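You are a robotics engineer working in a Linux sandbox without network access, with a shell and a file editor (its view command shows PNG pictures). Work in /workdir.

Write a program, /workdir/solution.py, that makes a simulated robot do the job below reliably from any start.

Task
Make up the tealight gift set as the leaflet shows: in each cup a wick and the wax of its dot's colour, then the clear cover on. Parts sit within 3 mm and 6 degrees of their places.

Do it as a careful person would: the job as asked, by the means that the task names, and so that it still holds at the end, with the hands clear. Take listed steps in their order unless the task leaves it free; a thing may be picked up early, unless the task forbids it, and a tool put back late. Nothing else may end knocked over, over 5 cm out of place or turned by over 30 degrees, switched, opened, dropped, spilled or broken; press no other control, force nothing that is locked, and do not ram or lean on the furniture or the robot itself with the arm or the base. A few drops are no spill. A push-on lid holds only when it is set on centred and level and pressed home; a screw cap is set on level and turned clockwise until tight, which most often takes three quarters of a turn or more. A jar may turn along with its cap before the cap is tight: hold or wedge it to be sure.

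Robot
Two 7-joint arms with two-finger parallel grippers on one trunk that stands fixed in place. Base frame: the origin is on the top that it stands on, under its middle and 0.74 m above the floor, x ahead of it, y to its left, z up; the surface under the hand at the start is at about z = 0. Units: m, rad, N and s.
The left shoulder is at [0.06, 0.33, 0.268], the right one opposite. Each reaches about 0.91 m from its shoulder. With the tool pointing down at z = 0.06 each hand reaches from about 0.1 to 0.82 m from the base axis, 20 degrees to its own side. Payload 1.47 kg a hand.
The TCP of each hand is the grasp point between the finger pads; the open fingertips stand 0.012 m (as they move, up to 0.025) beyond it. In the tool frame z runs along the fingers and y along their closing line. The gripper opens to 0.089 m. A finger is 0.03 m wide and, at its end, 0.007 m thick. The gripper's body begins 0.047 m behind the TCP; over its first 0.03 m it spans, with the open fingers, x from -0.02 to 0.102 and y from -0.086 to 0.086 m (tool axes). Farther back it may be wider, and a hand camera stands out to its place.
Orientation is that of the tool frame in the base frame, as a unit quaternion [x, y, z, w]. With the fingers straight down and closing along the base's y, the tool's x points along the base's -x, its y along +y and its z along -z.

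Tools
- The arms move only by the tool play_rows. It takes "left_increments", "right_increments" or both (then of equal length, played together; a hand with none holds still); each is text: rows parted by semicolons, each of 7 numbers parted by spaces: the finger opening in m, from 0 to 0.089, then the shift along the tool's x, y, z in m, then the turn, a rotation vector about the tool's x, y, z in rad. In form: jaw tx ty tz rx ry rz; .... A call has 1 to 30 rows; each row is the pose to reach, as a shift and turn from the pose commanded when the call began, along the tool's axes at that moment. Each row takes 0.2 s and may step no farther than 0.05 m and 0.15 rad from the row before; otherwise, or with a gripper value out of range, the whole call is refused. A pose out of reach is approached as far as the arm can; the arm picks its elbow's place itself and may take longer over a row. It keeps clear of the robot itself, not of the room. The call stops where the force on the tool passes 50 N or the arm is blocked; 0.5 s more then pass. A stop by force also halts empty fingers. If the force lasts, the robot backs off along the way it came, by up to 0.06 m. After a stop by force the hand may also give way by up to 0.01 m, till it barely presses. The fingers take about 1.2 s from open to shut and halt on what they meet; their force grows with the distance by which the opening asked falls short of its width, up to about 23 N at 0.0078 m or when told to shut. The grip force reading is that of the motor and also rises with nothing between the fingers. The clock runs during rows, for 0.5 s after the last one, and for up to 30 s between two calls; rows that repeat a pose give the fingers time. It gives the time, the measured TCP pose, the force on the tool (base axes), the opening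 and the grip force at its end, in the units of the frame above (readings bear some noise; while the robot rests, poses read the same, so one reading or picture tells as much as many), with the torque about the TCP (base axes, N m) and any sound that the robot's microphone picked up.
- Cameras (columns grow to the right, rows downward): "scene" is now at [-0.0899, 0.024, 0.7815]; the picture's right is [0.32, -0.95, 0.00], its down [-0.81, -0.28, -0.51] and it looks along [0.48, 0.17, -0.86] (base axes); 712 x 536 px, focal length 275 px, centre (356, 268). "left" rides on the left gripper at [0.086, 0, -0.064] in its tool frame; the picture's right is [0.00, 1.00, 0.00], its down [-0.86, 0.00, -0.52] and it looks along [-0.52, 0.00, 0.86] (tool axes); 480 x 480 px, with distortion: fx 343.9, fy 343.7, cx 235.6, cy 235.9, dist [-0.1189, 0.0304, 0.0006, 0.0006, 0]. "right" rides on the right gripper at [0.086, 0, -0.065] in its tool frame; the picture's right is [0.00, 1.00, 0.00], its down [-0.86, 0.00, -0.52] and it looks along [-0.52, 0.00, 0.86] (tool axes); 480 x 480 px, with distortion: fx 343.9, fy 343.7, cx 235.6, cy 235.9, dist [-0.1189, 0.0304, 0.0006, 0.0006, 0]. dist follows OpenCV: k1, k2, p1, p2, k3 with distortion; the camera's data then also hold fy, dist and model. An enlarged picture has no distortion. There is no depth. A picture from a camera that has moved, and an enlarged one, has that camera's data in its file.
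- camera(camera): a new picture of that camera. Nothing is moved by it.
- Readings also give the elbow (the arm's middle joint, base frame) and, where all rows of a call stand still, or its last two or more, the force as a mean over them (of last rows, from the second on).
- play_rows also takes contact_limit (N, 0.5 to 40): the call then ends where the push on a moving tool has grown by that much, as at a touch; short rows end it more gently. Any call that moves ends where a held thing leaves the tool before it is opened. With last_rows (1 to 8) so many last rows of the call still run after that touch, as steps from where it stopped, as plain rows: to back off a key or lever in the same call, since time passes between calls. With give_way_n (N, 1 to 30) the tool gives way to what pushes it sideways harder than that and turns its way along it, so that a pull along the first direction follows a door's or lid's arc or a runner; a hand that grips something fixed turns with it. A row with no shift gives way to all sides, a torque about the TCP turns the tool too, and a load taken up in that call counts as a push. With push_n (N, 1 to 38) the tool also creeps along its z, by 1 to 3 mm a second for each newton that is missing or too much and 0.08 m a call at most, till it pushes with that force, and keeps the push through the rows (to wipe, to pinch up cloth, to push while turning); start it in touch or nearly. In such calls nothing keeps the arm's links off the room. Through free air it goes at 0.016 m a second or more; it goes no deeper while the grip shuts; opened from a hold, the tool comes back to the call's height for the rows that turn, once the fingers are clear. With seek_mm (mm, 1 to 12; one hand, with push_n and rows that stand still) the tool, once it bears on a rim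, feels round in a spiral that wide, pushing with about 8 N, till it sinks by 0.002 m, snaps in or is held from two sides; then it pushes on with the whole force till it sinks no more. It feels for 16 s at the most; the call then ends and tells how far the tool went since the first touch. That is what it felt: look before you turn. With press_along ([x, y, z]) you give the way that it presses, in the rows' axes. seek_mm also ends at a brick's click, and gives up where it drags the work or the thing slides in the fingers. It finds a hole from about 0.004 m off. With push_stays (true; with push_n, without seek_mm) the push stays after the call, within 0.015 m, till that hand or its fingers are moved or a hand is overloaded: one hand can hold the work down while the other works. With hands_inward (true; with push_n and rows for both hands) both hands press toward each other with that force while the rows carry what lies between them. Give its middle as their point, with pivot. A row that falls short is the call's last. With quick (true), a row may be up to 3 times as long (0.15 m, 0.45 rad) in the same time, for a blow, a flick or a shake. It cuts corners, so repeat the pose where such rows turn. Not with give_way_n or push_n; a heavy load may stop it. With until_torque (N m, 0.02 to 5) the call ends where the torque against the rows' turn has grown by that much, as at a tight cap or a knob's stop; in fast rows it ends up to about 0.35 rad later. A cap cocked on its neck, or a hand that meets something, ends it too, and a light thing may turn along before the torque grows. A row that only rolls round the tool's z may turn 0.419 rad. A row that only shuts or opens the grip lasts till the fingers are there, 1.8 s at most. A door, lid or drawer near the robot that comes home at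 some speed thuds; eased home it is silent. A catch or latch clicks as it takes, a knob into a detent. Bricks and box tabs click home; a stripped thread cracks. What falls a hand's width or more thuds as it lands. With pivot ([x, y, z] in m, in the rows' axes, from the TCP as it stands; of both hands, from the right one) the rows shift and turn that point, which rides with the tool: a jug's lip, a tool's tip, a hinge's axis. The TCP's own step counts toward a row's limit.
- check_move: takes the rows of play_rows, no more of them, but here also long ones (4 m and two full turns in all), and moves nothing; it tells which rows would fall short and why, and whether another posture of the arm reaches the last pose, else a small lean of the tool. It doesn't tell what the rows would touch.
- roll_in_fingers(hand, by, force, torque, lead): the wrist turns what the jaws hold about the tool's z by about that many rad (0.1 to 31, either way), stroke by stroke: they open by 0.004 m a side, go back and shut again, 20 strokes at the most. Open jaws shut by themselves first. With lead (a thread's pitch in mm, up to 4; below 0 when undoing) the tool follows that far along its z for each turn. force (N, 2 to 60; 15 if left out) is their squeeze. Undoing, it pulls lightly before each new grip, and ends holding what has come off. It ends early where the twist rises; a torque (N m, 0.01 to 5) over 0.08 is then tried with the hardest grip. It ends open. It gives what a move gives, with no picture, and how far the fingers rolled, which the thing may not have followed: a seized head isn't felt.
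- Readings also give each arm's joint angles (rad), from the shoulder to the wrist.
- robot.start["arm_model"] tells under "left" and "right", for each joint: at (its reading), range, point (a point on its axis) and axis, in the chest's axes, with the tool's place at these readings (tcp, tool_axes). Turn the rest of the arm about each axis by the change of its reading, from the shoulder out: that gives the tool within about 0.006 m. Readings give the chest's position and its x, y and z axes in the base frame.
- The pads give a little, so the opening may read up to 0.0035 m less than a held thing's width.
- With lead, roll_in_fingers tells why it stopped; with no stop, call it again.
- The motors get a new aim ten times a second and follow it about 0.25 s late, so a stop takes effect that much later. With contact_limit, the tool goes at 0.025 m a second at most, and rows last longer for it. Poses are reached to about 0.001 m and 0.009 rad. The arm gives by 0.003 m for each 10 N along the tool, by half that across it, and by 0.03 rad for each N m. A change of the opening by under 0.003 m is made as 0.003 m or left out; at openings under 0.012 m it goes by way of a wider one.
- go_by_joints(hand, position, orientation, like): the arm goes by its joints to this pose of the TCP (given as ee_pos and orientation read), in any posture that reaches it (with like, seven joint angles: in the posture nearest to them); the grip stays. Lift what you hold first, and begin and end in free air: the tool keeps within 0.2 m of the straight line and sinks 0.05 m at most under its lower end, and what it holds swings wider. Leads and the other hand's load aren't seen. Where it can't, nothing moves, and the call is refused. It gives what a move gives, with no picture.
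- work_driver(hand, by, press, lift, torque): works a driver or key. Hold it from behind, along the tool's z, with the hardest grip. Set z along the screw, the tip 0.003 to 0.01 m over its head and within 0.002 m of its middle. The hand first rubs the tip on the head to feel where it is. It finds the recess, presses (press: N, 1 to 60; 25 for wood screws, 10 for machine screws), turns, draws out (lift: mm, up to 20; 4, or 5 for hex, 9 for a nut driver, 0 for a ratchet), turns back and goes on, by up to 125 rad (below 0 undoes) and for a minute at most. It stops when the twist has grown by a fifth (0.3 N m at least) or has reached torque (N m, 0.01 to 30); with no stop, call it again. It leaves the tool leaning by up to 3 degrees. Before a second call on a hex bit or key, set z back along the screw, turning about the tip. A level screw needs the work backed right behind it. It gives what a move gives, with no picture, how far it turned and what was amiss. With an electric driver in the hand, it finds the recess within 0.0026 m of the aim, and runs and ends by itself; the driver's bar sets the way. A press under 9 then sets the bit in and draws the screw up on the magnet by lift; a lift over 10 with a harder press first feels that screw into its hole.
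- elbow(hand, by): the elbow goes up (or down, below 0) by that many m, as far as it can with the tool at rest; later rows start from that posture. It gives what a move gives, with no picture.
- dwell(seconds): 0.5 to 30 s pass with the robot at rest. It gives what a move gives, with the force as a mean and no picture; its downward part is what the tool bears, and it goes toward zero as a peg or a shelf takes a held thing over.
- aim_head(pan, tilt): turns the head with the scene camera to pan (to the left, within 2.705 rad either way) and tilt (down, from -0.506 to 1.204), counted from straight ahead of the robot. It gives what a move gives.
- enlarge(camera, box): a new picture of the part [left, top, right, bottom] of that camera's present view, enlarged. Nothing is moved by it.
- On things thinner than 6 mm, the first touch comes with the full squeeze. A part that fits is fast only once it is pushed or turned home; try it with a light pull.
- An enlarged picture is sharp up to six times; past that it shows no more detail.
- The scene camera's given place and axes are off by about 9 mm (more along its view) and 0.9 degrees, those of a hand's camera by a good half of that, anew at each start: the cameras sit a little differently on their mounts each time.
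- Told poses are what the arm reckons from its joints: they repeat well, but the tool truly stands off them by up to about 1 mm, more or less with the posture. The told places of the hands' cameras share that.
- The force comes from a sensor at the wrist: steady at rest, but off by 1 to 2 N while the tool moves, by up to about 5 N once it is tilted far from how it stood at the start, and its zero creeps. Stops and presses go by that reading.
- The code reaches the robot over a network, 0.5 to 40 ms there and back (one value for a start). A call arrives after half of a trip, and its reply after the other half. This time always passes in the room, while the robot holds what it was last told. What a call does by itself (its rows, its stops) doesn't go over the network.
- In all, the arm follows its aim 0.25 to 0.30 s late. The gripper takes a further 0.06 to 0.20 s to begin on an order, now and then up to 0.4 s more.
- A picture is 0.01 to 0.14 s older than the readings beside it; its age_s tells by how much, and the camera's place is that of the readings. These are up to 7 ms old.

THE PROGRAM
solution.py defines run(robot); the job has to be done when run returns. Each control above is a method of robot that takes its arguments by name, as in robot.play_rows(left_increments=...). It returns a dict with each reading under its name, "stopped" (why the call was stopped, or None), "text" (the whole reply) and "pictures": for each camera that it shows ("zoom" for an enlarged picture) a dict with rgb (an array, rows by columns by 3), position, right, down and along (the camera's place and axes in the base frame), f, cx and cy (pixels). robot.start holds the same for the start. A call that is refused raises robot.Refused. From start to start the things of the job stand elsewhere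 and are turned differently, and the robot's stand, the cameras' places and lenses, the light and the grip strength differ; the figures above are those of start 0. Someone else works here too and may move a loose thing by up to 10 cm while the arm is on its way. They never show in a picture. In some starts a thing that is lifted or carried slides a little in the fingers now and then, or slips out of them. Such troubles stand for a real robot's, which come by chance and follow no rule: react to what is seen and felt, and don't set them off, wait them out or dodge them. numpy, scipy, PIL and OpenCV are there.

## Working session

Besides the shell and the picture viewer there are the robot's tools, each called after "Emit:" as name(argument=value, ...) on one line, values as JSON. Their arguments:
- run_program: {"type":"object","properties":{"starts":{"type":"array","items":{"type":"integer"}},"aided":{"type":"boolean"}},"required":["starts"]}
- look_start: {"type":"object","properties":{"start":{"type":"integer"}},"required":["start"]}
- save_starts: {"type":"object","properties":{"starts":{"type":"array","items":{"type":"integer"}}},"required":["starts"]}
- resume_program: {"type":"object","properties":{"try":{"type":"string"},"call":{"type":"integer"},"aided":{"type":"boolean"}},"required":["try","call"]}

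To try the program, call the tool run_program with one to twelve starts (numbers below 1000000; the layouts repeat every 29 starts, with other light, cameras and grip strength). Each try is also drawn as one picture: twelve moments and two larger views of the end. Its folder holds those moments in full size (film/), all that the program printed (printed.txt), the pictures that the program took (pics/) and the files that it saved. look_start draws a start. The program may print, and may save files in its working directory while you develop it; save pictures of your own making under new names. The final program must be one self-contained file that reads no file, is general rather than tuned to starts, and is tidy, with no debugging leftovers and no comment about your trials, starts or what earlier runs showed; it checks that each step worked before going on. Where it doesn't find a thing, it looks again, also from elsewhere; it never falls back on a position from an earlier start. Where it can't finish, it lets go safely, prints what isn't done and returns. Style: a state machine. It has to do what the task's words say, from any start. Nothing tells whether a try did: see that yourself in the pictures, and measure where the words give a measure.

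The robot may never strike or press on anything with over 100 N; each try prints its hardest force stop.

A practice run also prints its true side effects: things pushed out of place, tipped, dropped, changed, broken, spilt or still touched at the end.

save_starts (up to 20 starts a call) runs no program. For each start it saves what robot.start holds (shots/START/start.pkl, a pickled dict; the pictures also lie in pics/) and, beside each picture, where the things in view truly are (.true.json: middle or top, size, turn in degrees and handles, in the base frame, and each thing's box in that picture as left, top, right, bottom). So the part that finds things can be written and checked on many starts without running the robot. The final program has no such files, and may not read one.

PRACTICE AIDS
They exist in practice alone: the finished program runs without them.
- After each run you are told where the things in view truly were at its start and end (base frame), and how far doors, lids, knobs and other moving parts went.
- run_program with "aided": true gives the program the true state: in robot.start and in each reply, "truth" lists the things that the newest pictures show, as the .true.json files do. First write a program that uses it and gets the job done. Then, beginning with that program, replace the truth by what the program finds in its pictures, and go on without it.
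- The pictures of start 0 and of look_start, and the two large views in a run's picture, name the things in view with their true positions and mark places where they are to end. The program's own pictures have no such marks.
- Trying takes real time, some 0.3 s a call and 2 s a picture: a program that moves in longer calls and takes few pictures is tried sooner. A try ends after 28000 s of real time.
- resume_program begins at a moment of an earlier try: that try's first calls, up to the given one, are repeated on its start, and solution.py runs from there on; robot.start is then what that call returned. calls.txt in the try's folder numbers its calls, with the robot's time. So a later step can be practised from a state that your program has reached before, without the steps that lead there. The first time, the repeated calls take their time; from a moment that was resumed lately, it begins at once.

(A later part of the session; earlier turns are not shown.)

```bash
cd /workdir && cat src/m_machine.py; cat dev/spy.py dev/build.py
```

```text
# ---------------------------------------------------------------- the state machine

SEAT_LEVEL = {"cup": POCKET_FLOOR, "wick": POCKET_FLOOR + CUP_FLOOR, "wax": POCKET_FLOOR + CUP_FLOOR, "cover": POCKET_FLOOR}
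# For each layer: how high over its seat a part first meets something, the push in N, and how far short it may stop.
INSERTION = {"cup": (0.008, 7, 0.0035), "wick": (0.003, 2, 0.003), "wax": (0.038, 3, 0.008), "cover": (0.008, 9, 0.003)}
HOVER_LEVEL = 0.08
FINGER_BOX = [106, 220, 366, 480]
SURE = {"cover": 0.6, "wick": 0.62, "cup": 0.6, **dict.fromkeys(WAXES, 0.6)}
MOST_SETBACKS = 8


class Setback(Exception):
    """Something didn't work out; the machine recovers and looks at the table anew."""


def require(condition, trouble):
    if not condition:
        raise Setback(trouble)


def flat_pose(part):
    return np.r_[part.foot[:2], np.arctan2(part.axes[1, 0], part.axes[0, 0])]


def settled(part):
    """A measured part, set exactly upright or exactly on its support where it nearly is."""
    if part.kind != "cover" and part.tilt < (0.25 if part.kind == "wick" else 0.1):
        part = replace(part, foot=part.middle - UP * SIZES[part.kind][1] / 2, axes=np.eye(3))
    lowest = part.foot[2] - foot_height(part.kind, part.up[2])
    level = BOARD_TOP * (lowest > BOARD_TOP / 2)
    return replace(part, foot=part.foot + UP * (level - lowest)) if abs(level - lowest) < 0.003 else part


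def measure(views, guess):
    """A loose part near a guess, as the views show it."""
    if guess.kind == "cover":
        return fit_cover(views, flat_pose(guess), 0.008)
    if guess.kind == "wick":
        return settled(fit_wick(views, guess))
    part = fit_round(views, guess.kind, guess.middle[:2])
    blotchy = blotchiness(views, part)
    if (part.kind == "cup" and blotchy < 0.04) or (part.kind == "cream" and blotchy > 0.03):
        part.score = 0.0
    return settled(part)


def candidates(views, kind, area, taken):
    """What may be loose parts of a kind within an area, likeliest first."""
    if kind == "cover":
        guesses = [Part(kind, *frame_of(pose)) for pose in cover_guesses(views, area, 3)]
    elif kind == "wick":
        guesses = wick_guesses(views, area, 14 if len(views) > 2 else 4, taken)
    else:
        guesses = [Part(kind, np.r_[spot, 0]) for spot in round_spots(views, kind, area, 3 if kind in WAXES[:3] else 10)]
    return sorted((measure(views, guess) for guess in guesses), key=lambda part: -part.score)


class Machine:
    """Each state is a method that does one thing, checks it and returns the next state."""

    def __init__(self, robot):
        self.robot, self.arm, self.scene = robot, Arm(robot, "left"), Scene()
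        self.planner = Planner(self.arm.model, self.scene)
        self.mount, self.sweep, self.sweeps = np.zeros(6), [], 0
        self.colours, self.steps, self.step = None, [], None
        self.part = self.held = self.goal = None
        self.setbacks = Counter()

    def run(self):
        state = self.make_room
        while state:
            try:
                state = state()
            except (Setback, self.robot.Refused) as trouble:
                print(f"{self.describe(self.step)}: {trouble}")
                self.setbacks[self.step] += 1
                if self.setbacks[self.step] > MOST_SETBACKS + 2:
                    break
                state = self.recover if self.setbacks[self.step] <= MOST_SETBACKS else self.finish
        undone = [self.describe(step) for step in self.steps if step not in self.scene.seated]
        print("The gift set is made up." if self.steps and not undone else f"Not done: {', '.join(undone) or 'everything'}.")

    # ---- helpers

    def describe(self, step):
        if step is None:
            return "looking round"
        return "the cover" if step[0] == "cover" else f"the {step[0]} at the {self.colours[step[1]]} dot"

    def kind(self, step):
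        return self.colours[step[1]] if step[0] == "wax" else step[0]

    def seat(self, step):
        """Where a step's part belongs."""
        along = 0 if step[0] == "cover" else POCKET_X[step[1]]
        return Part(self.kind(step), np.array([along, 0, SEAT_LEVEL[step[0]]])).out_of(*frame_of(self.scene.holder))

    def pose(self):
        return Pose(self.arm.place, self.arm.axes, self.arm.joints)

    def spheres(self, opening=None):
        """The hand as it is, or at another opening while it is empty, and its load."""
        if self.held:
            return np.vstack([hand_spheres(self.arm.width), part_spheres(self.held)])
        return hand_spheres(opening or self.arm.width)

    def snap(self, box=None):
        if box:
            return View(self.robot.enlarge(camera="left", box=box)["pictures"]["zoom"], self.mount)
        view = View(self.robot.camera(camera="left")["pictures"]["left"], self.mount)
        return view.without(hull_points(self.held.out_of(self.arm.place, self.arm.axes))) if self.held else view

    def moved(self, ran):
        require(ran, "the move was stopped")

    def travel(self, goal):
        require(goal.joints is not None, "no pose of the hand is clear and in reach")
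        self.goal = goal
        for joints in self.planner.route(self.pose(), goal, self.spheres()):
            self.moved(self.arm.swing(joints))
        self.moved(self.arm.swing(goal.joints, (goal.place, goal.axes)))

    def view_from(self, pose):
        self.travel(pose)
        if not self.held and self.arm.jaw < WIDE_OPEN:
            self.arm.grip(WIDE_OPEN)
        return self.snap()

    def look(self, part):
        """Two close views of a part from different sides."""
        views = []
        for _ in range(2):
            views.append(self.view_from(self.planner.viewpoint(
                part.middle, self.spheres(WIDE_OPEN), self.pose(), views, 0.27 if part.kind == "cover" else 0.2)))
        return views

    def has_hold(self, kind):
        return abs(self.arm.width - PINCH_WIDTH[kind]) < (0.0012 if kind == "wick" else 0.002)

    def let_go(self):
        self.arm.grip(release_opening(self.held.kind))
        self.held = None
        self.moved(self.arm.shift(UP * 0.05))

    def is_new(self, part):
        """Whether a find is neither a known part nor a picture on something tall."""
        clear = min(solid(np.r_[part.middle[:2], 0.055]) for solid in self.scene.obstacles) > -0.01
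        return clear and all(distance_to(other, part.middle) > 0.006 for other in self.scene.parts())

    def taken(self, points):
        return np.min([solid(points) - 0.003 for solid in self.scene.known()] + [solid(points) for solid in self.scene.obstacles], 0) < 0.001

    def missing(self, kind):
        wanted = sum(self.kind(step) == kind for step in self.steps if step not in self.scene.seated)
        return wanted - sum(part.kind == kind for part in self.scene.loose + [self.held] if part)

    def map_obstacles(self):
        wood, known = wood_tones(self.sweep), self.scene.known()
        self.scene.boards = find_boards(self.sweep, wood)
        self.scene.obstacles = find_obstacles(self.sweep, wood, lambda points: np.min([solid(points) for solid in known], 0))

    # ---- states

    def make_room(self):
        """Parks the right arm high up and lifts the left hand over the table."""
        right = Arm(self.robot, "right")
        right.read(self.robot.elbow(hand="right", by=0.3))
        right.shift([-0.03, 0, 0.1])
        self.moved(right.swing(np.array([0.1, -0.6, 0, 1.6, 0, 0.9, np.clip(right.joints[6], -2.5, 2.5)])))
        self.moved(self.arm.glide(np.array([np.clip(self.arm.place[0], 0.25, 0.38), min(self.arm.place[1], 0.65), 0.33])))
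        return self.survey

    def survey(self):
        """Sweeps the camera over the table, each time along another path, and finds the holder."""
        axes = pointing(np.pi / 2 + np.pi * (self.sweeps // 2 % 2), 0.45)
        stations = [(0.38 - 0.11 * ((i + self.sweeps) % 2), y, 0.29) for i, y in enumerate(np.linspace(-0.2, 0.7, 10))]
        self.sweep, self.sweeps = [], self.sweeps + 1
        for station in stations[::1 if self.arm.place[1] < 0.25 else -1]:
            places = (station - axes @ CAMERA_PLACE)[None]
            pose = self.planner.easiest(places, axes[None], self.scene.crowding(self.spheres(WIDE_OPEN), places, axes[None], 0.01))
            if pose.joints is not None:
                self.sweep.append(self.view_from(pose))
        pose = find_holder(self.sweep)
        if self.colours is None:
            require(pose is not None, "the holder is not in sight")
            self.scene.holder = pose
            return self.calibrate
        views = facing_views(self.sweep, self.scene.holder[:2])
        fits = [track_holder(views, self.scene.holder, self.scene.empty_pockets())]
        if pose is not None:
            fits.append(track_holder(facing_views(self.sweep, pose[:2]), np.r_[pose, 0], self.scene.empty_pockets(), 0.004))
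        holder, share = max(fits, key=lambda fit: fit[1])
        self.note("holder", holder, [fit[1] for fit in fits])
        require(share > 0.4, "the holder is not in sight")
        self.scene.holder = holder
        return self.take_stock

    def calibrate(self):
        """Looks at the empty holder from all round to fit the camera's mount, and reads the dots."""
        views = [view for view in self.sweep if holder_guesses(view)]
        self.scene.holder, _ = calibrate(views, self.mount, self.scene.holder)
        self.map_obstacles()
        middle = placed(self.scene.holder, UP * 0.02)
        for yaw, lean in ((1.2, 0.5), (1.2, 0.0), (2.9, 0.1), (4.5, 0.0), (4.5, 0.5)):
            pose = self.planner.viewpoint(middle, self.spheres(WIDE_OPEN), self.pose(), (), 0.19, yaw + np.array([0, -0.4, 0.4]), [lean])
            if pose.joints is not None:
                views.append(self.view_from(pose))
        holder, share = calibrate(views, self.mount, self.scene.holder)
        colours = [colour_at(views, dot) for dot in placed(holder, DOTS)]
        self.note("calibrated", holder, self.mount, share, colours)
        require(share > 0.4 and set(colours) == set(WAXES), "the holder and its dots don't read clearly")
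        self.arm.grip(0.04)
        self.arm.offset += finger_offset(self.snap(FINGER_BOX).within(self.arm.place, self.arm.axes), self.arm.width)
        self.arm.grip(WIDE_OPEN)
        self.note("offset", self.arm.offset)
        self.scene.holder, self.colours = np.r_[holder, 0], colours
        pockets = np.argsort(columns(placed(holder, POCKETS))).tolist()
        self.steps = [*product(("cup", "wick", "wax"), pockets), ("cover", None)]
        return self.take_stock

    def take_stock(self):
        """Finds the loose parts in the sweep; wicks that it shows only faintly get a closer look."""
        earlier, self.scene.loose = [part for part in self.scene.loose if part.kind == "wick"], []
        for kind in ("cover", *WAXES, "cup"):
            for part in candidates(self.sweep, kind, WORK_AREA, self.taken) if self.missing(kind) > 0 else []:
                if part.score > SURE[kind] and self.missing(kind) > 0 and self.is_new(part):
                    self.scene.loose.append(part)
        self.map_obstacles()
        guesses = candidates(self.sweep, "wick", WORK_AREA, self.taken) if self.missing("wick") > 0 else []
        guesses, looks = sorted(guesses + [replace(part, score=SURE["wick"]) for part in earlier], key=lambda part: -part.score), 0
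        while guesses and self.missing("wick") > 0:
            guess = guesses.pop(0)
            if not self.is_new(guess):
                continue
            if guess.score > SURE["wick"]:
                self.scene.loose.append(guess)
            elif looks < 6:
                views, looks = self.look(guess), looks + 1
                finds = [measure(views, guess), *candidates(views, "wick", guess.middle[:2] + [[-0.09], [0.09]], self.taken)]
                self.note("close look", guess, finds)
                guesses[:0] = [part for part in finds if part.score > SURE["wick"]]
        return self.choose

    def choose(self):
        """Takes up the first step that isn't done, and a part for it."""
        self.step = next((step for step in self.steps if step not in self.scene.seated), None)
        if self.held:
            return self.carry if self.step and self.held.kind == self.kind(self.step) else self.set_down
        if self.step is None:
            return self.finish
        parts = sorted((part for part in self.scene.loose if part.kind == self.kind(self.step)), key=lambda part: part.tilt)
        require(parts, "no such part is in sight")
        self.part = parts[self.setbacks[self.step] // 2 % len(parts)]
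        return self.locate

    def locate(self):
        """Measures the chosen part from close by."""
        found = measure(self.look(self.part), self.part)
        self.scene.loose.remove(self.part)
        self.note("located", found)
        require(found.score > SURE[found.kind], "the part is not where it was")
        self.scene.loose.append(found)
        self.part = found
        return self.grasp

    def grasp(self):
        """Takes the part and lifts it."""
        arm, part = self.arm, self.part
        pose = self.planner.picking(part, self.seat(self.step))
        require(pose.joints is not None, "there is no room to take the part")
        self.note("pick", pose.place, pose.axes[:, 2], pose.cost, part.into(pose.place, pose.axes))
        arm.grip(approach_opening(part.kind))
        self.travel(self.planner.beside(pose, -APPROACH * pose.axes[:, 2]))
        shift, likeness = level_shift(self.snap(), part, 0.004)
        self.note("shift", shift, likeness)
        require(likeness > 0.3, "the part has been moved")
        self.moved(arm.glide(pose.place + shift - 0.015 * pose.axes[:, 2], pose.axes))
        arm.glide(pose.place + shift, pose.axes, contact_limit=3)
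        require(np.linalg.norm(arm.place - pose.place - shift) < 0.003, "the fingers met something")
        arm.grip(max(PINCH_WIDTH[part.kind] - 0.005, 0))
        require(self.has_hold(part.kind), "the fingers missed the part")
        held = replace(part, foot=part.foot + shift).into(arm.place, arm.axes)
        self.scene.loose.remove(part)
        self.held = squeezed(held)
        self.moved(arm.shift(UP * 0.02))
        self.moved(arm.shift(-0.04 * arm.axes[:, 2]))
        require(self.has_hold(part.kind), "the part slipped out")
        return self.carry

    def carry(self):
        """Brings the held part over its seat, and measures both in the same place."""
        seat = self.seat(self.step)
        pose = self.planner.seating(seat, self.held)
        if pose.joints is None:
            return self.set_down
        shift = UP * (HOVER_LEVEL - seat.foot[2]) + (seat.axes[:, 1] * 0.07 if seat.kind == "cover" else 0)
        self.travel(self.planner.beside(pose, shift))
        holder, share = track_holder([self.snap()], self.scene.holder, self.scene.empty_pockets())
        self.note("holder", holder, share)
        require(share > 0.4, "the holder has been moved")
        self.scene.holder = holder
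        held = fit_held(self.snap(FINGER_BOX).within(self.arm.place, self.arm.axes).whole(), self.held)
        self.note("held", self.held, held)
        require(self.has_hold(held.kind), "the part slipped out")
        if held.kind != "wick":
            self.held = held
        return self.insert

    def insert(self):
        """Lowers the held part onto its seat and lets go."""
        arm, seat, (entry, push, short) = self.arm, self.seat(self.step), INSERTION[self.step[0]]
        now = self.held.out_of(arm.place, arm.axes)
        axes = upright_along(now.up).T @ arm.axes
        if seat.kind == "cover":
            axes = rot("z", wrap(2 * (self.scene.holder[2] - flat_pose(now)[2])) / 2) @ axes
        place = seat.foot - axes @ self.held.foot
        self.moved(arm.glide(place + UP * (HOVER_LEVEL - seat.foot[2]), axes))
        for _ in range(2):
            self.moved(arm.glide(place + UP * (entry + 0.005), axes, contact_limit=3))
        arm.glide(place - UP * 0.002, axes, step=0.003, contact_limit=push)
        self.note("inserted", arm.place - place)
        if arm.place[2] - place[2] > short and seat.kind in ("cup", "cover"):
            arm.play(np.zeros((3, 6)), push_n=9, seek_mm=5, press_along=(-UP @ arm.axes).round(4).tolist())
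            self.note("sought", arm.place - place)
        require(self.has_hold(seat.kind) and arm.place[2] - place[2] < short, "the part doesn't go in")
        self.let_go()
        return self.verify

    def verify(self):
        """Checks that the part sits on its seat."""
        views = self.look(self.seat(self.step))
        empty = [i for i in self.scene.empty_pockets() if i != self.step[1]]
        holder, share = track_holder(views, self.scene.holder, empty)
        if share > 0.4:
            self.scene.holder = holder
        seat = self.seat(self.step)
        found = refit(views, seat, 0.002, 0.06)
        self.note("verify", share, found, found.foot - seat.foot, found.tilt)
        self.scene.seated[self.step] = seat.into(*frame_of(self.scene.holder))
        return self.choose

    def set_down(self):
        """Leaves the held part on a free spot, from where it can be taken anew."""
        pose = self.planner.setting_down(self.scene.free_spots(), self.held)
        require(pose.joints is not None, "there is no room to set the part down")
        self.note("set down", pose.place, pose.axes[:, 2], pose.cost, self.held.out_of(pose.place, pose.axes))
        self.travel(self.planner.beside(pose, UP * 0.05))
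        self.moved(self.arm.glide(pose.place + UP * 0.012, pose.axes))
        self.arm.glide(pose.place - UP * 0.008, pose.axes, step=0.002, contact_limit=2)
        self.note("touched", self.arm.place - pose.place)
        part = self.held.out_of(self.arm.place, self.arm.axes)
        self.let_go()
        if part.kind != "cover" and part.tilt < 0.8:
            part = Part(part.kind, part.foot - UP * foot_height(part.kind, part.up[2]))
        self.scene.loose.append(part)
        self.part = part
        return self.locate if self.step and part.kind == self.kind(self.step) else self.choose

    def recover(self):
        """Gets the hand clear after a setback."""
        if self.goal:
            self.planner.shunned.append(self.goal)
        if self.held and not self.has_hold(self.held.kind):
            self.held = None
        if not self.held:
            self.arm.grip(min(max(self.arm.jaw, self.arm.width + 0.008), WIDE_OPEN))
        if self.arm.place[2] < 0.1:
            self.arm.shift(UP * 0.015)
            self.arm.shift(UP * 0.02 - 0.04 * self.arm.axes[:, 2])
        return self.survey if self.sweeps else self.make_room

    def finish(self):
        """Sets down what is still held and takes the hand away."""
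        if self.held and self.has_hold(self.held.kind):
            self.set_down()
        self.held = None
        places, axes = np.array([[0.3, 0.3, 0.32]]), pointing(np.pi)[None]
        self.travel(self.planner.easiest(places, axes, np.zeros(1)))

    def note(self, *args):
        pass


def squeezed(part):
    """A part in the tool frame, as the closing pads leave it: centred between them and square to them."""
    axes = rot("y", np.arctan2(part.up[0], part.up[2]))
    return replace(part, foot=part.top * [1, 0, 1] - axes[:, 2] * SIZES[part.kind][1], axes=axes)


def run(robot):
    Machine(robot).run()


import pickle, time, traceback
np.set_printoptions(precision=4, suppress=True, linewidth=250)
NAMES={'deep metal cup':'cup','pressed wax blank':'wax','waxed wick':'wick','clear cover':'cover','tealight holder':'holder'}
class SpyRobot:
    def __init__(s,robot,log): s.r=robot; s.start=robot.start; s.Refused=robot.Refused; s.log=log; s.truth=[]; s.n=0; s.last=robot.start
    def __getattr__(s,name):
        def call(**k):
            s.n+=1
            try: o=getattr(s.r,name)(**k)
            except s.Refused as e: print(f'   #{s.n} {name} REFUSED',e,k if name!='play_rows' else '',file=s.log); raise
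            if o.get('truth') is not None and name in('camera','enlarge'): s.truth=[t for t in o['truth'] if 'size' in t]
            if name in('camera','enlarge'): s.pic=o['pictures']['left' if name=='camera' else 'zoom']
            else: s.last=o
            snd=[l for l in o['text'].split('\n') if 'sound' in l.lower() or 'microphone' in l.lower()]
            if o.get('stopped') or snd or 'seek_mm' in k: print(f'   #{s.n} {name} stop:',str(o.get('stopped'))[:130],snd,'p',o.get('left_ee_pos'),'F',o.get('left_wrist_force'),'w',o.get('left_grip_width'),o['text'][:300] if 'seek_mm' in k else '',file=s.log)
            return o
        return call
class SpyMachine(Machine):
    def __init__(s,robot):
        s.log=open('log.txt','w',buffering=1); s.data=[]; s.state=None; s.t0=time.time()
        super().__init__(SpyRobot(robot,s.log))
        for n in 'make_room survey calibrate take_stock choose locate grasp carry insert verify inspect set_down recover finish'.split():
            if hasattr(s,n): setattr(s,n,s.wrap(n,getattr(s,n)))
    def wrap(s,n,f):
        def g():
            s.state=n; s.data.append(dict(state=n,step=s.step,call=s.robot.n,part=s.pk(s.part),held=s.pk(s.held),holder=s.scene.holder,loose=[s.pk(p) for p in s.scene.loose],seated={k:s.pk(p) for k,p in s.scene.seated.items()},pics=[],offset=s.arm.offset.copy(),colours=s.colours))
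            if n!='choose': print(f'[{n}] {s.step} call {s.robot.n} clock {s.robot.last["clock"]:.0f} real {time.time()-s.t0:.0f} cpu {time.process_time():.0f}',file=s.log)
            try: r=f()
            except Exception as e: print('  !! SETBACK' if isinstance(e,(Setback,s.robot.Refused)) else traceback.format_exc(),e,'w',s.arm.width,file=s.log); raise
            if n=='take_stock':
                T=[t for d in s.data[-3:] for p in d['pics'] for t in p['truth']]
                for p in s.scene.loose: print('     ',s.fmt(p,T),file=s.log)
            return r
        return g
    def pk(s,p): return p and (p.kind,p.foot,p.axes,p.score)
    def snap(s,box=None):
        v=super().snap(box)
        pic=dict(s.robot.pic); pic['rgb']=cv2.imencode('.png',pic['rgb'])[1]
        s.data[-1]['pics'].append(dict(pic=pic,p=s.arm.place,R=s.arm.axes,w=s.arm.width,truth=s.robot.truth,box=box,held=s.pk(s.held)))
        return v
    def fmt(s,a,T=None):
        if isinstance(a,list): return '['+', '.join(s.fmt(x) for x in a)+']'
        if isinstance(a,Part):
            k='wax' if a.kind in WAXES else a.kind
            T=[t for t in (T or s.robot.truth) if NAMES.get(t['name'])==k]
            x=min(T,key=lambda t:np.linalg.norm(a.middle-t['centre'])) if T else None
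            e=f" err{((a.middle-x['centre'])*1000).round(1)} t{x['tilt']}" if x and np.linalg.norm(a.middle-x['centre'])<0.02 else ''
            return f"<{a.kind} {(a.middle*1000).round(1)} up{a.up.round(2)} t{np.degrees(a.tilt):.0f} s{a.score:.2f}{e}>"
        if isinstance(a,float): return f'{a:.3f}'
        return str(a)
    def note(s,*a):
        extra=''
        if a[0] in('holder','calibrated'): extra=[(t['centre'],t['yaw']) for t in s.robot.truth if 'holder' in t['name']]
        if a[0]=='held': extra='world '+s.fmt(a[1].out_of(s.arm.place,s.arm.axes))+s.fmt(a[2].out_of(s.arm.place,s.arm.axes))
        print('  ',*[s.fmt(x) for x in a],extra,file=s.log)
def run(robot):
    m=SpyMachine(robot)
    try: m.run()
    finally: pickle.dump(dict(data=m.data,mount=m.mount,start={k:v for k,v in robot.start.items() if k!='pictures'}),open('data.pkl','wb'))
    print('calls',m.robot.n,'real',round(time.time()-m.t0))
import glob,sys
parts=sorted(glob.glob('/workdir/src/[a-y]_*.py'))
txt=''.join(open(p).read() for p in parts)
open('/workdir/dev/sol.py','w').write(txt)
if len(sys.argv)>1:
    extra=''.join(open(p).read() for p in sys.argv[1:] if p!='-')
    open('/workdir/solution.py','w').write(txt+extra)
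```

```bash
cd /workdir && ls runs | tail -20; cut -c1-330 runs/010_start21/log.txt | head -230
```

```text
008_start1
008_start10
008_start11
008_start13
008_start15
008_start21
008_start22
008_start24
008_start25
008_start27
008_start28
008_start9
009_start20
009_start8
010_start13
010_start20
010_start21
010_start22
010_start24
010_start8
[make_room] None call 0 clock 0 real 0 cpu 1
[survey] None call 4 clock 7 real 9 cpu 1
[calibrate] None call 45 clock 51 real 75 cpu 2
   calibrated [0.2534 0.2874 0.041 ] [ 0.0008 -0.0032  0.0016 -0.0021  0.0018  0.0064] 0.742 [pink, cream, purple, teal] [([0.252, 0.283, 0.012], 2.0)]
   offset [-0.0019  0.0016  0.0006] 
[take_stock] None call 60 clock 74 real 120 cpu 9
   close look <wick [131.1 604.8   4.5] up[-0.97 -0.19 -0.14] t98 s0.60 err[ 1.1 -1.2  0.5] t99> [<wick [132.1 605.9   5.2] up[-0.96 -0.17 -0.21] t102 s0.85 err[ 2.1 -0.1  1.2] t99>, <wick [132.  605.9   5.2] up[-0.96 -0.18 -0.21] t102 s0.85 err[ 2.  -0.1  1.2] t99>, <wick [132.1 605.8   5. ] up[-0.96 -0.18 -0.2 ] t102 s0.85 err
      <cover [352.8 -35.5  32. ] up[0. 0. 1.] t0 s0.85 err[ 1.8 -0.5  0. ] t0>
      <pink [205.7  81.6  21. ] up[0. 0. 1.] t0 s1.01 err[ 1.7 -1.4  0. ] t0>
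      <purple [212.   -9.5  21. ] up[0. 0. 1.] t0 s0.99 err[ 2.  -1.5  0. ] t0>
      <teal [328.6 117.9  12. ] up[0. 0. 1.] t0 s0.89 err[ 1.6 -1.1  0. ] t0>
      <cream [271.9 -55.3  21. ] up[0. 0. 1.] t0 s0.97 err[ 1.9 -1.3  0. ] t0>
      <cup [228.8 398.   18.5] up[0. 0. 1.] t0 s1.06 err[ 1.8 -1.  -0.5] t0>
      <wick [303.  610.3  28. ] up[0. 0. 1.] t0 s0.79 err[ 2.  -0.7  0. ] t0>
      <wick [337.1 607.9  28. ] up[0. 0. 1.] t0 s0.76 err[ 2.1 -1.1  0. ] t0>
      <wick [256.1 602.3  28. ] up[0. 0. 1.] t0 s0.73 err[ 2.1 -0.7  0. ] t0>
      <wick [132.1 605.9   5.2] up[-0.96 -0.17 -0.21] t102 s0.85 err[ 2.1 -0.1  1.2] t99>
[locate] ('cup', 0) call 70 clock 117 real 193 cpu 36
   located <cup [228.9 397.7  18.5] up[0. 0. 1.] t0 s1.05 err[ 1.9 -1.3 -0.5] t0> 
[grasp] ('cup', 0) call 76 clock 131 real 212 cpu 37
   pick [0.235  0.3993 0.0454] [-0.2855 -0.0765 -0.9553] 0.166 <cup [ 1.9  0.  27.6] up[-0.3   0.   -0.96] t163 s1.05> 
   shift [0.0001 0.0008 0.    ] 0.707 
[carry] ('cup', 0) call 86 clock 145 real 238 cpu 39
   holder [ 0.2532  0.2872  0.0394 -0.0001] 0.875 [([0.252, 0.283, 0.012], 2.0)]
   held <cup [ 2.3  0.  28.2] up[-0.3  -0.   -0.95] t163 s1.05> <cup [ 1.  -1.5 30. ] up[-0.33  0.03 -0.94] t161 s0.92> world <cup [176.8 284.7  89.5] up[0. 0. 1.] t0 s1.05 err[ 0.8 -2.3 -0.5] t2><cup [175.5 286.6  88.1] up[-0.03 -0.02  1.  ] t2 s0.92 err[-0.5 -0.4 -1.9] t2>
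[insert] ('cup', 0) call 89 clock 146 real 245 cpu 40
   #93 play_rows stop: stopped in row 6 (left hand): the force on the tool changed by as much as was asked; the commanded pose now lies on the row's line [] p [0.1871, 0.2824, 0.0581] F [-0.1, -0.7, 0.1] w 0.0403 
   inserted [-0.0004  0.      0.004 ] 
   #94 play_rows stop: None [] p [0.1834, 0.2871, 0.0522] F [-9.1, -7.1, 11.2] w 0.0399 clock: 170.6
left_ee_pos: [0.1834, 0.2871, 0.0522]
left_orientation: [0.979, -0.113, -0.171, -0.005]
left_wrist_force: [-9.1, -7.1, 11.2]
left_mean force: [-1.14, -0.55, 8.04]
left_torque: [0.14, 0.09, 0.07]
left_grip_width: 0.0399
left_grip_force: 21.7
left_joint angles: [-0.038, -0.649, 0.422, 3.1
   sought [-0.004   0.0047 -0.0019] 
[verify] ('cup', 0) call 97 clock 174 real 303 cpu 40
   verify 0.672 <cup [174.9 286.9  25.4] up[ 0.06 -0.05  1.  ] t4 s0.41 err[ 0.9 -1.1 -0.6] t0> [-0.0009  0.0004  0.0001] 0.074 
  !! SETBACK no such part is in sight w 0.0889
[recover] ('cup', 1) call 105 clock 185 real 318 cpu 41
[survey] ('cup', 1) call 107 clock 187 real 320 cpu 41
   holder [ 0.252   0.2885  0.0262 -0.0001] [0.833, 0.835] [([0.25, 0.285, 0.012], 2.0)]
[take_stock] ('cup', 1) call 130 clock 210 real 360 cpu 42
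   close look <wick [132.1 605.9   5.2] up[-0.96 -0.17 -0.21] t102 s0.62 err[ 2.1 -0.1  1.2] t99> [<wick [132.  605.7   5. ] up[-0.96 -0.19 -0.2 ] t101 s0.85 err[ 2.  -0.3  1. ] t99>, <wick [130.8 605.7   4.6] up[-0.98 -0.17 -0.14] t98 s0.85 err[ 0.8 -0.3  0.6] t99>, <wick [132.  605.7   5.1] up[-0.96 -0.19 -0.21] t102 s0.85 err
      <cover [352.8 -36.2  32. ] up[0. 0. 1.] t0 s0.83 err[ 1.8 -1.2  0. ] t0>
      <pink [205.6  81.4  21. ] up[0. 0. 1.] t0 s1.00 err[ 1.6 -1.6  0. ] t0>
      <purple [211.5  -9.3  21. ] up[0. 0. 1.] t0 s0.99 err[ 1.5 -1.3  0. ] t0>
      <teal [328.4 117.7  12. ] up[0. 0. 1.] t0 s0.84 err[ 1.4 -1.3  0. ] t0>
      <cream [271.8 -55.4  21. ] up[0. 0. 1.] t0 s1.03 err[ 1.8 -1.4  0. ] t0>
      <cup [289.9 495.9  18.5] up[0. 0. 1.] t0 s1.09 err[ 1.9 -1.1 -0.5] t0>
      <cup [364.  502.2  18.5] up[0. 0. 1.] t0 s1.08 err[ 2.  -0.8 -0.5] t0>
      <cup [171.8 482.   18.5] up[0. 0. 1.] t0 s1.04 err[ 0.8 -1.  -0.5] t0>
      <wick [302.8 610.2  28. ] up[0. 0. 1.] t0 s0.82 err[ 1.8 -0.8  0. ] t0>
      <wick [255.7 602.4  28. ] up[0. 0. 1.] t0 s0.78 err[ 1.7 -0.6  0. ] t0>
      <wick [336.9 607.9  28. ] up[0. 0. 1.] t0 s0.76 err[ 1.9 -1.1  0. ] t0>
      <wick [132.  605.7   5. ] up[-0.96 -0.19 -0.2 ] t101 s0.85 err[ 2.  -0.3  1. ] t99>
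[locate] ('cup', 1) call 139 clock 254 real 416 cpu 69
   located <cup [290.  496.3  18.5] up[0. 0. 1.] t0 s1.06 err[ 2.  -0.7 -0.5] t0> 
[grasp] ('cup', 1) call 145 clock 264 real 425 cpu 70
   pick [0.293  0.4971 0.0461] [-0.1443 -0.0387 -0.9888] 0.086 <cup [ 1.   0.  27.8] up[-0.15  0.   -0.99] t171 s1.06> 
   shift [0.0005 0.0002 0.    ] 0.705 
[carry] ('cup', 1) call 155 clock 277 real 439 cpu 72
   holder [ 0.2518  0.2888  0.0253 -0.0004] 0.946 [([0.25, 0.285, 0.012], 2.0)]
   held <cup [ 1.   0.  27.8] up[-0.15 -0.   -0.99] t171 s1.06> <cup [-0.1 -0.3 29.3] up[-0.15 -0.01 -0.99] t171 s0.83> world <cup [226.1 287.5  89.6] up[-0. -0.  1.] t0 s1.06 err[ 2.1 -1.5 -0.4] t1><cup [224.8 287.8  88.3] up[-0.    0.01  1.  ] t1 s0.83 err[ 0.8 -1.2 -1.7] t1>
[insert] ('cup', 1) call 158 clock 279 real 443 cpu 73
   #162 play_rows stop: stopped in row 7 (left hand): the force on the tool changed by as much as was asked; the commanded pose now lies on the row's line [] p [0.2314, 0.2887, 0.0568] F [0.1, -0.6, 0.3] w 0.0403 
   inserted [-0.0013 -0.0004  0.0024] 
[verify] ('cup', 1) call 165 clock 290 real 453 cpu 73
   verify 0.813 <cup [226.8 288.2  25.2] up[0.02 0.06 1.  ] t4 s0.37 err[ 0.8 -0.8 -0.8] t0> [ 0.0001 -0.001  -0.0001] 0.067 
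[locate] ('cup', 2) call 171 clock 297 real 461 cpu 73
   located <cup [363.7 502.5  18.5] up[0. 0. 1.] t0 s1.06 err[ 1.7 -0.5 -0.5] t0> 
[grasp] ('cup', 2) call 175 clock 305 real 469 cpu 74
   pick [0.3637 0.5025 0.0464] [ 0.  0. -1.] 0.050 <cup [ 0.   0.  27.9] up[ 0.  0. -1.] t180 s1.06> 
   shift [0.0001 0.0003 0.    ] 0.685 
[carry] ('cup', 2) call 185 clock 320 real 486 cpu 76
   holder [ 0.2515  0.2891  0.0253 -0.0001] 0.897 [([0.251, 0.285, 0.012], 2.0)]
   held <cup [-0.1  0.  28.2] up[ 0.  0. -1.] t180 s1.06> <cup [ 4.9 -0.4 23.1] up[-0.06  0.01 -1.  ] t177 s0.73> world <cup [276.8 289.3  89.2] up[-0. -0.  1.] t0 s1.06 err[-1.2  1.3  0.2] t0><cup [271.8 288.9  94.3] up[0.05 0.01 1.  ] t3 s0.73 err[-6.2  0.9  5.3] t0>
[insert] ('cup', 2) call 189 clock 325 real 493 cpu 76
   #192 play_rows stop: stopped in row 2 (left hand): the force on the tool changed by as much as was asked; the commanded pose now lies on the row's line [] p [0.2789, 0.2882, 0.0623] F [0.1, 0.0, 1.0] w 0.0403 
  !! SETBACK the move was stopped w 0.0403
[recover] ('cup', 2) call 192 clock 331 real 501 cpu 76
[survey] ('cup', 2) call 194 clock 334 real 504 cpu 76
   holder [0.2515 0.2892 0.0258 0.0002] [0.639, 0.636] [([0.251, 0.285, 0.012], 2.0)]
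[take_stock] ('cup', 2) call 213 clock 353 real 535 cpu 78
   close look <wick [336.9 607.9  28. ] up[0. 0. 1.] t0 s0.62 err[ 1.9 -1.1  0. ] t0> [<wick [336.4 608.8  28. ] up[0. 0. 1.] t0 s0.80 err[ 1.4 -0.2  0. ] t0>, <wick [336.5 608.9  28. ] up[0. 0. 1.] t0 s0.80 err[ 1.5 -0.1  0. ] t0>, <wick [301.  610.1  28. ] up[0. 0. 1.] t0 s0.65 err[-0.  -0.9  0. ] t0>, <wick [252.7 602.4  28. 
   close look <wick [132.  605.7   5. ] up[-0.96 -0.19 -0.2 ] t101 s0.62 err[ 2.  -0.3  1. ] t99> [<wick [130.6 605.    6.5] up[-0.98 -0.17 -0.04] t92 s0.83 err[ 0.6 -1.   2.5] t99>, <wick [130.4 605.    6.5] up[-0.98 -0.18 -0.04] t92 s0.83 err[ 0.4 -1.   2.5] t99>, <wick [130.5 605.    6.4] up[-0.98 -0.18 -0.04] t92 s0.83 err[ 
      <cover [351.3 -34.7  32. ] up[0. 0. 1.] t0 s0.78 err[0.3 0.3 0. ] t0>
      <pink [205.   82.1  21. ] up[0. 0. 1.] t0 s1.00 err[ 1.  -0.9  0. ] t0>
      <purple [211.3  -8.6  21. ] up[0. 0. 1.] t0 s0.98 err[ 1.3 -0.6  0. ] t0>
      <teal [328.1 117.9  12. ] up[0. 0. 1.] t0 s0.87 err[ 1.1 -1.1  0. ] t0>
      <cream [271.1 -54.5  21. ] up[0. 0. 1.] t0 s1.05 err[ 1.1 -0.5  0. ] t0>
      <cup [170.9 482.1  18.5] up[0. 0. 1.] t0 s1.00 err[-0.1 -0.9 -0.5] t0>
      <wick [255.4 602.9  28. ] up[0. 0. 1.] t0 s0.77 err[ 1.4 -0.1  0. ] t0>
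      <wick [302.6 611.1  28. ] up[0. 0. 1.] t0 s0.65 err[1.6 0.1 0. ] t0>
      <wick [336.4 608.8  28. ] up[0. 0. 1.] t0 s0.80 err[ 1.4 -0.2  0. ] t0>
      <wick [130.6 605.    6.5] up[-0.98 -0.17 -0.04] t92 s0.83 err[ 0.6 -1.   2.5] t99>
[carry] ('cup', 2) call 228 clock 403 real 619 cpu 106
   holder [ 0.2513  0.2889  0.0257 -0.0005] 0.933 [([0.251, 0.285, 0.012], 2.0)]
   held <cup [ 4.9 -0.4 23.1] up[-0.06  0.01 -1.  ] t177 s0.73> <cup [ 1.2 -1.2 26.6] up[-0.04  0.02 -1.  ] t178 s0.76> world <cup [276.9 290.3  89.9] up[-0. -0.  1.] t0 s0.73 err[-6.1 -0.7  4.9] t4><cup [280.9 290.5  86.6] up[-0.02 -0.    1.  ] t1 s0.76 err[-2.1 -0.5  1.6] t4>
[insert] ('cup', 2) call 234 clock 414 real 635 cpu 107
   #238 play_rows stop: stopped in row 4 (left hand): the force on the tool changed by as much as was asked; the commanded pose now lies on the row's line [] p [0.2753, 0.2885, 0.061] F [0.1, -0.3, 0.1] w 0.0403 
   inserted [-0.      0.0002  0.0088] 
   #239 play_rows stop: stopped in row 3 (left hand): it sank and bears again, or is held from two sides; the commanded pose is now the measured one [] p [0.2729, 0.289, 0.054] F [-0.2, -0.4, 0.8] w 0.0399 clock: 429.7
left_ee_pos: [0.2729, 0.289, 0.054]
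left_orientation: [-0.109, 0.994, 0.008, 0.018]
left_wrist_force: [-0.2, -0.4, 0.8]
left_mean force: [-1.21, -0.4, 7.68]
left_torque: [0.05, 0.03, 0.0]
left_grip_width: 0.0399
left_grip_force: 20.9
left_joint angles: [0.49, -0.623, -0.452, 3.129, -0.5
   sought [-0.0024  0.0006  0.0018] 
[verify] ('cup', 2) call 242 clock 433 real 658 cpu 107
   verify 0.779 <cup [278.  289.3  28.8] up[-0.12 -0.08  0.99] t8 s0.38 err[ 1.  -0.7 -0.2] t11> [0.0012 0.001  0.0039] 0.146 
[locate] ('cup', 3) call 248 clock 440 real 666 cpu 108
   located <cup [171.5 482.2  18.5] up[0. 0. 1.] t0 s1.04 err[ 0.5 -0.8 -0.5] t0> 
[grasp] ('cup', 3) call 253 clock 447 real 672 cpu 108
   pick [0.1737 0.4845 0.0461] [-0.1057 -0.1057 -0.9888] 0.126 <cup [ 1.  -0.  27.8] up[-0.15  0.   -0.99] t171 s1.04> 
   shift [0.0013 0.0003 0.    ] 0.684 
[carry] ('cup', 3) call 263 clock 461 real 687 cpu 110
   holder [ 0.2521  0.2889  0.0197 -0.0001] 0.910 [([0.251, 0.284, 0.012], 1.0)]
   held <cup [ 1.4  0.  28.5] up[-0.15 -0.   -0.99] t171 s1.04> <cup [-1.9 -1.9 29.7] up[-0.15 -0.   -0.99] t172 s0.84> world <cup [329.1 290.2  89.8] up[-0. -0.  1.] t0 s1.04 err[-0.9  2.2 -0.2] t0><cup [332.4 288.3  89.1] up[-0.01 -0.01  1.  ] t1 s0.84 err[ 2.4  0.3 -0.9] t0>
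[insert] ('cup', 3) call 267 clock 466 real 694 cpu 111
   inserted [ 0.0001  0.0001 -0.0005] 
[verify] ('cup', 3) call 274 clock 476 real 705 cpu 111
   verify 0.639 <cup [328.7 289.3  24.9] up[-0.07  0.03  1.  ] t4 s0.37 err[ 1.7 -1.7 -1.1] t0> [ 0.0008 -0.0009 -0.0001] 0.077 
[locate] ('wick', 0) call 280 clock 486 real 713 cpu 112
   located <wick [255.6 602.5  28. ] up[0. 0. 1.] t0 s0.74 err[ 1.6 -0.5  0. ] t0> 
[grasp] ('wick', 0) call 286 clock 496 real 721 cpu 113
   pick [0.2588 0.5969 0.0596] [-0.1478  0.2559 -0.9553] 0.135 <wick [ 3.3  0.  32.1] up[-0.3   0.   -0.96] t163 s0.74> 
   shift [-0.0001  0.0003  0.    ] 0.687 
[carry] ('wick', 0) call 297 clock 514 real 739 cpu 118
   holder [ 0.2522  0.2884  0.0209 -0.0005] 0.903 [([0.251, 0.284, 0.012], 1.0)]
   held <wick [ 3.1  0.  32.6] up[-0.29 -0.   -0.96] t163 s0.74> <wick [ 4.6  0.8 31.8] up[-0.32 -0.02 -0.95] t161 s0.69> world <wick [175.7 287.1  98.9] up[ 0. -0.  1.] t0 s0.74 err[ 0.7 -1.9 -0.1] t1><wick [177.1 285.9  99.2] up[-0.03  0.03  1.  ] t2 s0.69 err[ 2.1 -3.1  0.2] t1>
[insert] ('wick', 0) call 301 clock 517 real 745 cpu 119
   #305 play_rows stop: stopped in row 5 (left hand): the force on the tool changed by as much as was asked; the commanded pose now lies on the row's line [] p [0.1847, 0.2859, 0.0692] F [0.1, -0.8, 0.9] w 0.0024 
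   inserted [ 0.0004 -0.0003 -0.0004] 
[verify] ('wick', 0) call 308 clock 528 real 754 cpu 119
   verify 0.769 <wick [176.5 287.6  38.5] up[-0.01  0.    1.  ] t1 s0.61 err[ 1.5 -0.4  0.5] t0> [0.0009 0.0005 0.0002] 0.012 
[locate] ('wick', 1) call 316 clock 539 real 763 cpu 119
   located <wick [302.7 610.   28. ] up[0. 0. 1.] t0 s0.72 err[ 1.7 -1.   0. ] t0> 
[grasp] ('wick', 1) call 322 clock 549 real 771 cpu 120
   pick [0.3027 0.6067 0.0604] [ 0.      0.1494 -0.9888] 0.100 <wick [ 1.6  0.  32.5] up[-0.15  0.   -0.99] t171 s0.72> 
   shift [-0.0002  0.0008  0.    ] 0.691 
[carry] ('wick', 1) call 332 clock 564 real 786 cpu 124
   holder [ 0.2524  0.2886  0.0207 -0.0002] 0.864 [([0.251, 0.284, 0.012], 1.0)]
   held <wick [ 1.4  0.  32.6] up[-0.15 -0.   -0.99] t171 s0.72> <wick [ 0.9 -1.1 33.1] up[-0.14  0.   -0.99] t172 s0.80> world <wick [227.4 287.9  99.3] up[ 0.   -0.01  1.  ] t0 s0.72 err[ 1.4 -2.1  0.3] t0><wick [226.9 289.1  99. ] up[ 0.01 -0.01  1.  ] t1 s0.80 err[ 0.9 -0.9 -0. ] t0>
[insert] ('wick', 1) call 335 clock 568 real 792 cpu 125
   #339 play_rows stop: stopped in row 5 (left hand): the force on the tool changed by as much as was asked; the commanded pose now lies on the row's line [] p [0.232, 0.2895, 0.07] F [-0.2, -0.6, 0.4] w 0.0024 
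   inserted [-0.0003 -0.0002 -0.0006] 
[verify] ('wick', 1) call 342 clock 578 real 801 cpu 125
   verify 0.787 <wick [226.9 289.2  39.3] up[-0.04  0.02  1.  ] t3 s0.55 err[ 0.9 -0.8  1.3] t0> [0.001  0.0007 0.0012] 0.049 
[locate] ('wick', 2) call 348 clock 586 real 807 cpu 125
   located <wick [336.8 608.   28. ] up[0. 0. 1.] t0 s0.75 err[ 1.8 -1.   0. ] t0> 
[grasp] ('wick', 2) call 354 clock 596 real 815 cpu 126
   pick [0.3368 0.608  0.0606] [ 0.  0. -1.] 0.143 <wick [ 0.   0.  32.6] up[ 0.  0. -1.] t180 s0.75> 
   shift [0.0001 0.0003 0.    ] 0.711 
[carry] ('wick', 2) call 364 clock 611 real 828 cpu 129
   holder [ 0.2525  0.2882  0.0225 -0.0002] 0.880 [([0.251, 0.284, 0.012], 1.0)]
   held <wick [-0.1  0.  32.5] up[ 0.  0. -1.] t180 s0.75> <wick [-3.1 -0.9 35.3] up[ 0.02 -0.   -1.  ] t179 s0.76> world <wick [277.4 288.9  98.7] up[ 0. -0.  1.] t0 s0.75 err[-1.6 -1.1 -0.3] t0><wick [278.4 291.8  95.9] up[ 0.   -0.02  1.  ] t1 s0.76 err[-0.6  1.8 -3.1] t0>
[insert] ('wick', 2) call 367 clock 613 real 832 cpu 130
   #371 play_rows stop: stopped in row 4 (left hand): the force on the tool changed by as much as was asked; the commanded pose now lies on the row's line [] p [0.2799, 0.2868, 0.075] F [-0.2, -0.6, 1.0] w 0.0024 
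   inserted [ 0.0003 -0.0001  0.0042] 
  !! SETBACK the part doesn't go in w 0.0024
[recover] ('wick', 2) call 371 clock 620 real 839 cpu 130
[survey] ('wick', 2) call 373 clock 622 real 841 cpu 130
   holder [0.2518 0.2889 0.0231 0.    ] [0.653, 0.662] [([0.251, 0.284, 0.012], 1.0)]
[take_stock] ('wick', 2) call 391 clock 639 real 866 cpu 131
   close look <wick [130.6 605.    6.5] up[-0.98 -0.17 -0.04] t92 s0.62 err[ 0.6 -1.   2.5] t99> [<wick [130.6 605.2   5.2] up[-0.98 -0.17 -0.11] t96 s0.85 err[ 0.6 -0.8  1.2] t99>, <wick [130.5 605.2   4.8] up[-0.98 -0.17 -0.13] t97 s0.85 err[ 0.5 -0.8  0.8] t99>, <wick [130.5 605.3   4.9] up[-0.98 -0.18 -0.12] t97 s0.85 err[ 0
      <cover [351. -35.  32.] up[0. 0. 1.] t0 s0.81 err[0. 0. 0.] t0>
      <pink [205.   82.2  21. ] up[0. 0. 1.] t0 s1.01 err[ 1.  -0.8  0. ] t0>
      <purple [210.8  -8.9  21. ] up[0. 0. 1.] t0 s0.96 err[ 0.8 -0.9  0. ] t0>
      <teal [327.4 118.2  12. ] up[0. 0. 1.] t0 s0.91 err[ 0.4 -0.8  0. ] t0>
      <cream [271.1 -54.4  21. ] up[0. 0. 1.] t0 s1.00 err[ 1.1 -0.4  0. ] t0>
      <wick [130.6 605.2   5.2] up[-0.98 -0.17 -0.11] t96 s0.85 err[ 0.6 -0.8  1.2] t99>
[carry] ('wick', 2) call 398 clock 666 real 910 cpu 148
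   holder [0.252  0.2891 0.0216 0.0002] 0.796 [([0.251, 0.284, 0.012], 1.0)]
   held <wick [-0.1  0.  32.5] up[ 0.  0. -1.] t180 s0.75> <wick [ 1.8 -0.2 28.3] up[ 0.04  0.01 -1.  ] t178 s0.80> world <wick [277.4 289.4  98.6] up[0. 0. 1.] t0 s0.75 err[ 1.4  1.4 -0.4] t0><wick [277.2 291.2 102.8] up[0.01 0.04 1.  ] t2 s0.80 err[1.2 3.2 3.8] t0>
[insert] ('wick', 2) call 402 clock 671 real 918 cpu 149
   #406 play_rows stop: stopped in row 4 (left hand): the force on the tool changed by as much as was asked; the commanded pose now lies on the row's line [] p [0.2752, 0.2915, 0.0736] F [-0.2, -0.6, 0.1] w 0.0024 
   inserted [-0.0007 -0.0001  0.0023] 
[verify] ('wick', 2) call 409 clock 681 real 927 cpu 149
   verify 0.804 <wick [276.8 288.2  37.1] up[0.01 0.01 1.  ] t1 s0.62 err[ 0.8 -0.8 -0.9] t0> [-0.0009 -0.0012 -0.0006] 0.012 
[locate] ('wick', 3) call 415 clock 689 real 935 cpu 150
   located <wick [131.9 606.1   5. ] up[-0.97 -0.16 -0.2 ] t102 s0.85 err[1.9 0.1 1. ] t99> 
[grasp] ('wick', 3) call 423 clock 702 real 945 cpu 150
   pick [0.1169 0.6035 0.0259] [ 0.8426  0.1426 -0.5193] 1.895 <wick [-10.   -0.   23.8] up[-0.68  0.   -0.73] t137 s0.85> 
   shift [-0.0022 -0.0006  0.    ] 0.593 
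[carry] ('wick', 3) call 436 clock 726 real 964 cpu 154
[set_down] ('wick', 3) call 436 clock 726 real 964 cpu 154
   set down [0.3145 0.5075 0.0463] [-0.454  0.    -0.891] 0.545 <wick [295.  507.5  29.3] up[-0.28  0.    0.96] t16 s0.85> 
   #443 play_rows stop: stopped in row 9 (left hand): the force on the tool changed by as much as was asked; the commanded pose now lies on the row's line [] p [0.3167, 0.5091, 0.0455] F [0.0, -1.2, 0.7] w 0.0024 
   touched [ 0.0002 -0.     -0.0005] 
[locate] ('wick', 3) call 446 clock 742 real 980 cpu 154
   located <wick [300.8 508.   28. ] up[0. 0. 1.] t0 s0.82 err[ 1.8 -1.   0. ] t0> 
[grasp] ('wick', 3) call 453 clock 750 real 988 cpu 155
   pick [0.3008 0.508  0.0606] [ 0.  0. -1.] 0.026 <wick [ 0.   0.  32.6] up[ 0.  0. -1.] t180 s0.82> 
   shift [-0.0002  0.0001  0.    ] 0.702 
[carry] ('wick', 3) call 463 clock 767 real 1003 cpu 159
   holder [ 0.2521  0.2883  0.0227 -0.0002] 0.892 [([0.251, 0.284, 0.012], 1.0)]
   held <wick [-0.4  0.  32.4] up[ 0.  0. -1.] t180 s0.82> <wick [-0.8 -0.8 32.4] up[ 0.02 -0.01 -1.  ] t179 s0.69> world <wick [328.6 290.2  98.4] up[ 0. -0.  1.] t0 s0.82 err[-1.4 -0.8  0.4] t0><wick [329.3 290.6  98.4] up[ 0.01 -0.02  1.  ] t1 s0.69 err[-0.7 -0.4  0.4] t0>
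[insert] ('wick', 3) call 466 clock 769 real 1008 cpu 160
   #470 play_rows stop: stopped in row 5 (left hand): the force on the tool changed by as much as was asked; the commanded pose now lies on the row's line [] p [0.3305, 0.2877, 0.0719] F [-0.3, -0.8, 0.9] w 0.0024 
   inserted [ 0.0003 -0.0002  0.0011] 
[verify] ('wick', 3) call 473 clock 780 real 1019 cpu 160
   verify 0.653 <wick [329.4 289.1  38.3] up[-0.09 -0.03  1.  ] t6 s0.47 err[ 2.4 -1.9  0.3] t7> [ 0.0026 -0.0006  0.001 ] 0.100 
[locate] ('wax', 0) call 479 clock 787 real 1025 cpu 160
   located <pink [205.4  82.1  21. ] up[0. 0. 1.] t0 s1.03 err[ 1.4 -0.9  0. ] t0> 
[grasp] ('wax', 0) call 483 clock 792 real 1030 cpu 161
   pick [0.2116 0.0838 0.0509] [-0.2855 -0.0765 -0.9553] 0.126 <pink [ 2.7  0.  30.5] up[-0.3   0.   -0.96] t163 s1.03> 
   shift [0.0005 0.0001 0.    ] 0.790 
[carry] ('wax', 0) call 493 clock 806 real 1044 cpu 164
   holder [ 0.2523  0.2884  0.0211 -0.0003] 0.827 [([0.251, 0.284, 0.012], 1.0)]
   held <pink [ 2.1  0.  30.6] up[-0.3  -0.   -0.96] t163 s1.03> <pink [ 1.5 -1.2 31.2] up[-0.29 -0.   -0.96] t163 s0.94> world <pink [176.3 287.5  91.2] up[-0. -0.  1.] t0 s1.03 err[ 1.3 -1.5  0.2] t0><pink [175.9 288.8  90.8] up[ 0. -0.  1.] t0 s0.94 err[ 0.9 -0.2 -0.2] t0>
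[insert] ('wax', 0) call 497 clock 809 real 1049 cpu 164
   #501 play_rows stop: stopped in row 17 (left hand): the force on the tool changed by as much as was asked; the commanded pose now lies on the row's lin [] p [0.1855, 0.2842, 0.0605] F [-0.4, -0.7, 0.6] w 0.0353 
   inserted [ 0.0003 -0.0004 -0.0005] 
[verify] ('wax', 0) call 504 clock 821 real 1064 cpu 164
   verify 0.768 <pink [176.3 286.2  29.9] up[ 0.03 -0.01  1.  ] t2 s0.44 err[ 1.3 -0.8 -1.1] t0> [ 0.     -0.0005 -0.0006] 0.028 
[locate] ('wax', 1) call 512 clock 830 real 1072 cpu 165
   located <cream [271.5 -54.7  21. ] up[0. 0. 1.] t0 s1.04 err[ 1.5 -0.7  0. ] t0> 
[grasp] ('wax', 1) call 517 clock 838 real 1079 cpu 166
   pick [ 0.2747 -0.0556  0.0517] [-0.1443  0.0387 -0.9888] 0.061 <cream [ 1.3 -0.  30.8] up[-0.15  0.   -0.99] t171 s1.04> 
   shift [ 0.0002 -0.0002  0.    ] 0.772 
[carry] ('wax', 1) call 527 clock 851 real 1092 cpu 167
   holder [ 0.2525  0.2886  0.0211 -0.0001] 0.863 [([0.251, 0.284, 0.012], 1.0)]
   held <cream [ 1.2  0.  30.5] up[-0.15 -0.   -0.99] t172 s1.04> <cream [ 1.3 -0.7 30.1] up[-0.14  0.   -0.99] t172 s0.92> world <cream [226.8 288.1  91.6] up[-0. -0.  1.] t0 s1.04 err[ 1.8 -1.9 -0.4] t0><cream [227.  288.8  92. ] up[ 0.01 -0.    1.  ] t0 s0.92 err[ 2.  -1.2  0. ] t0>
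[insert] ('wax', 1) call 531 clock 854 real 1098 cpu 168
```

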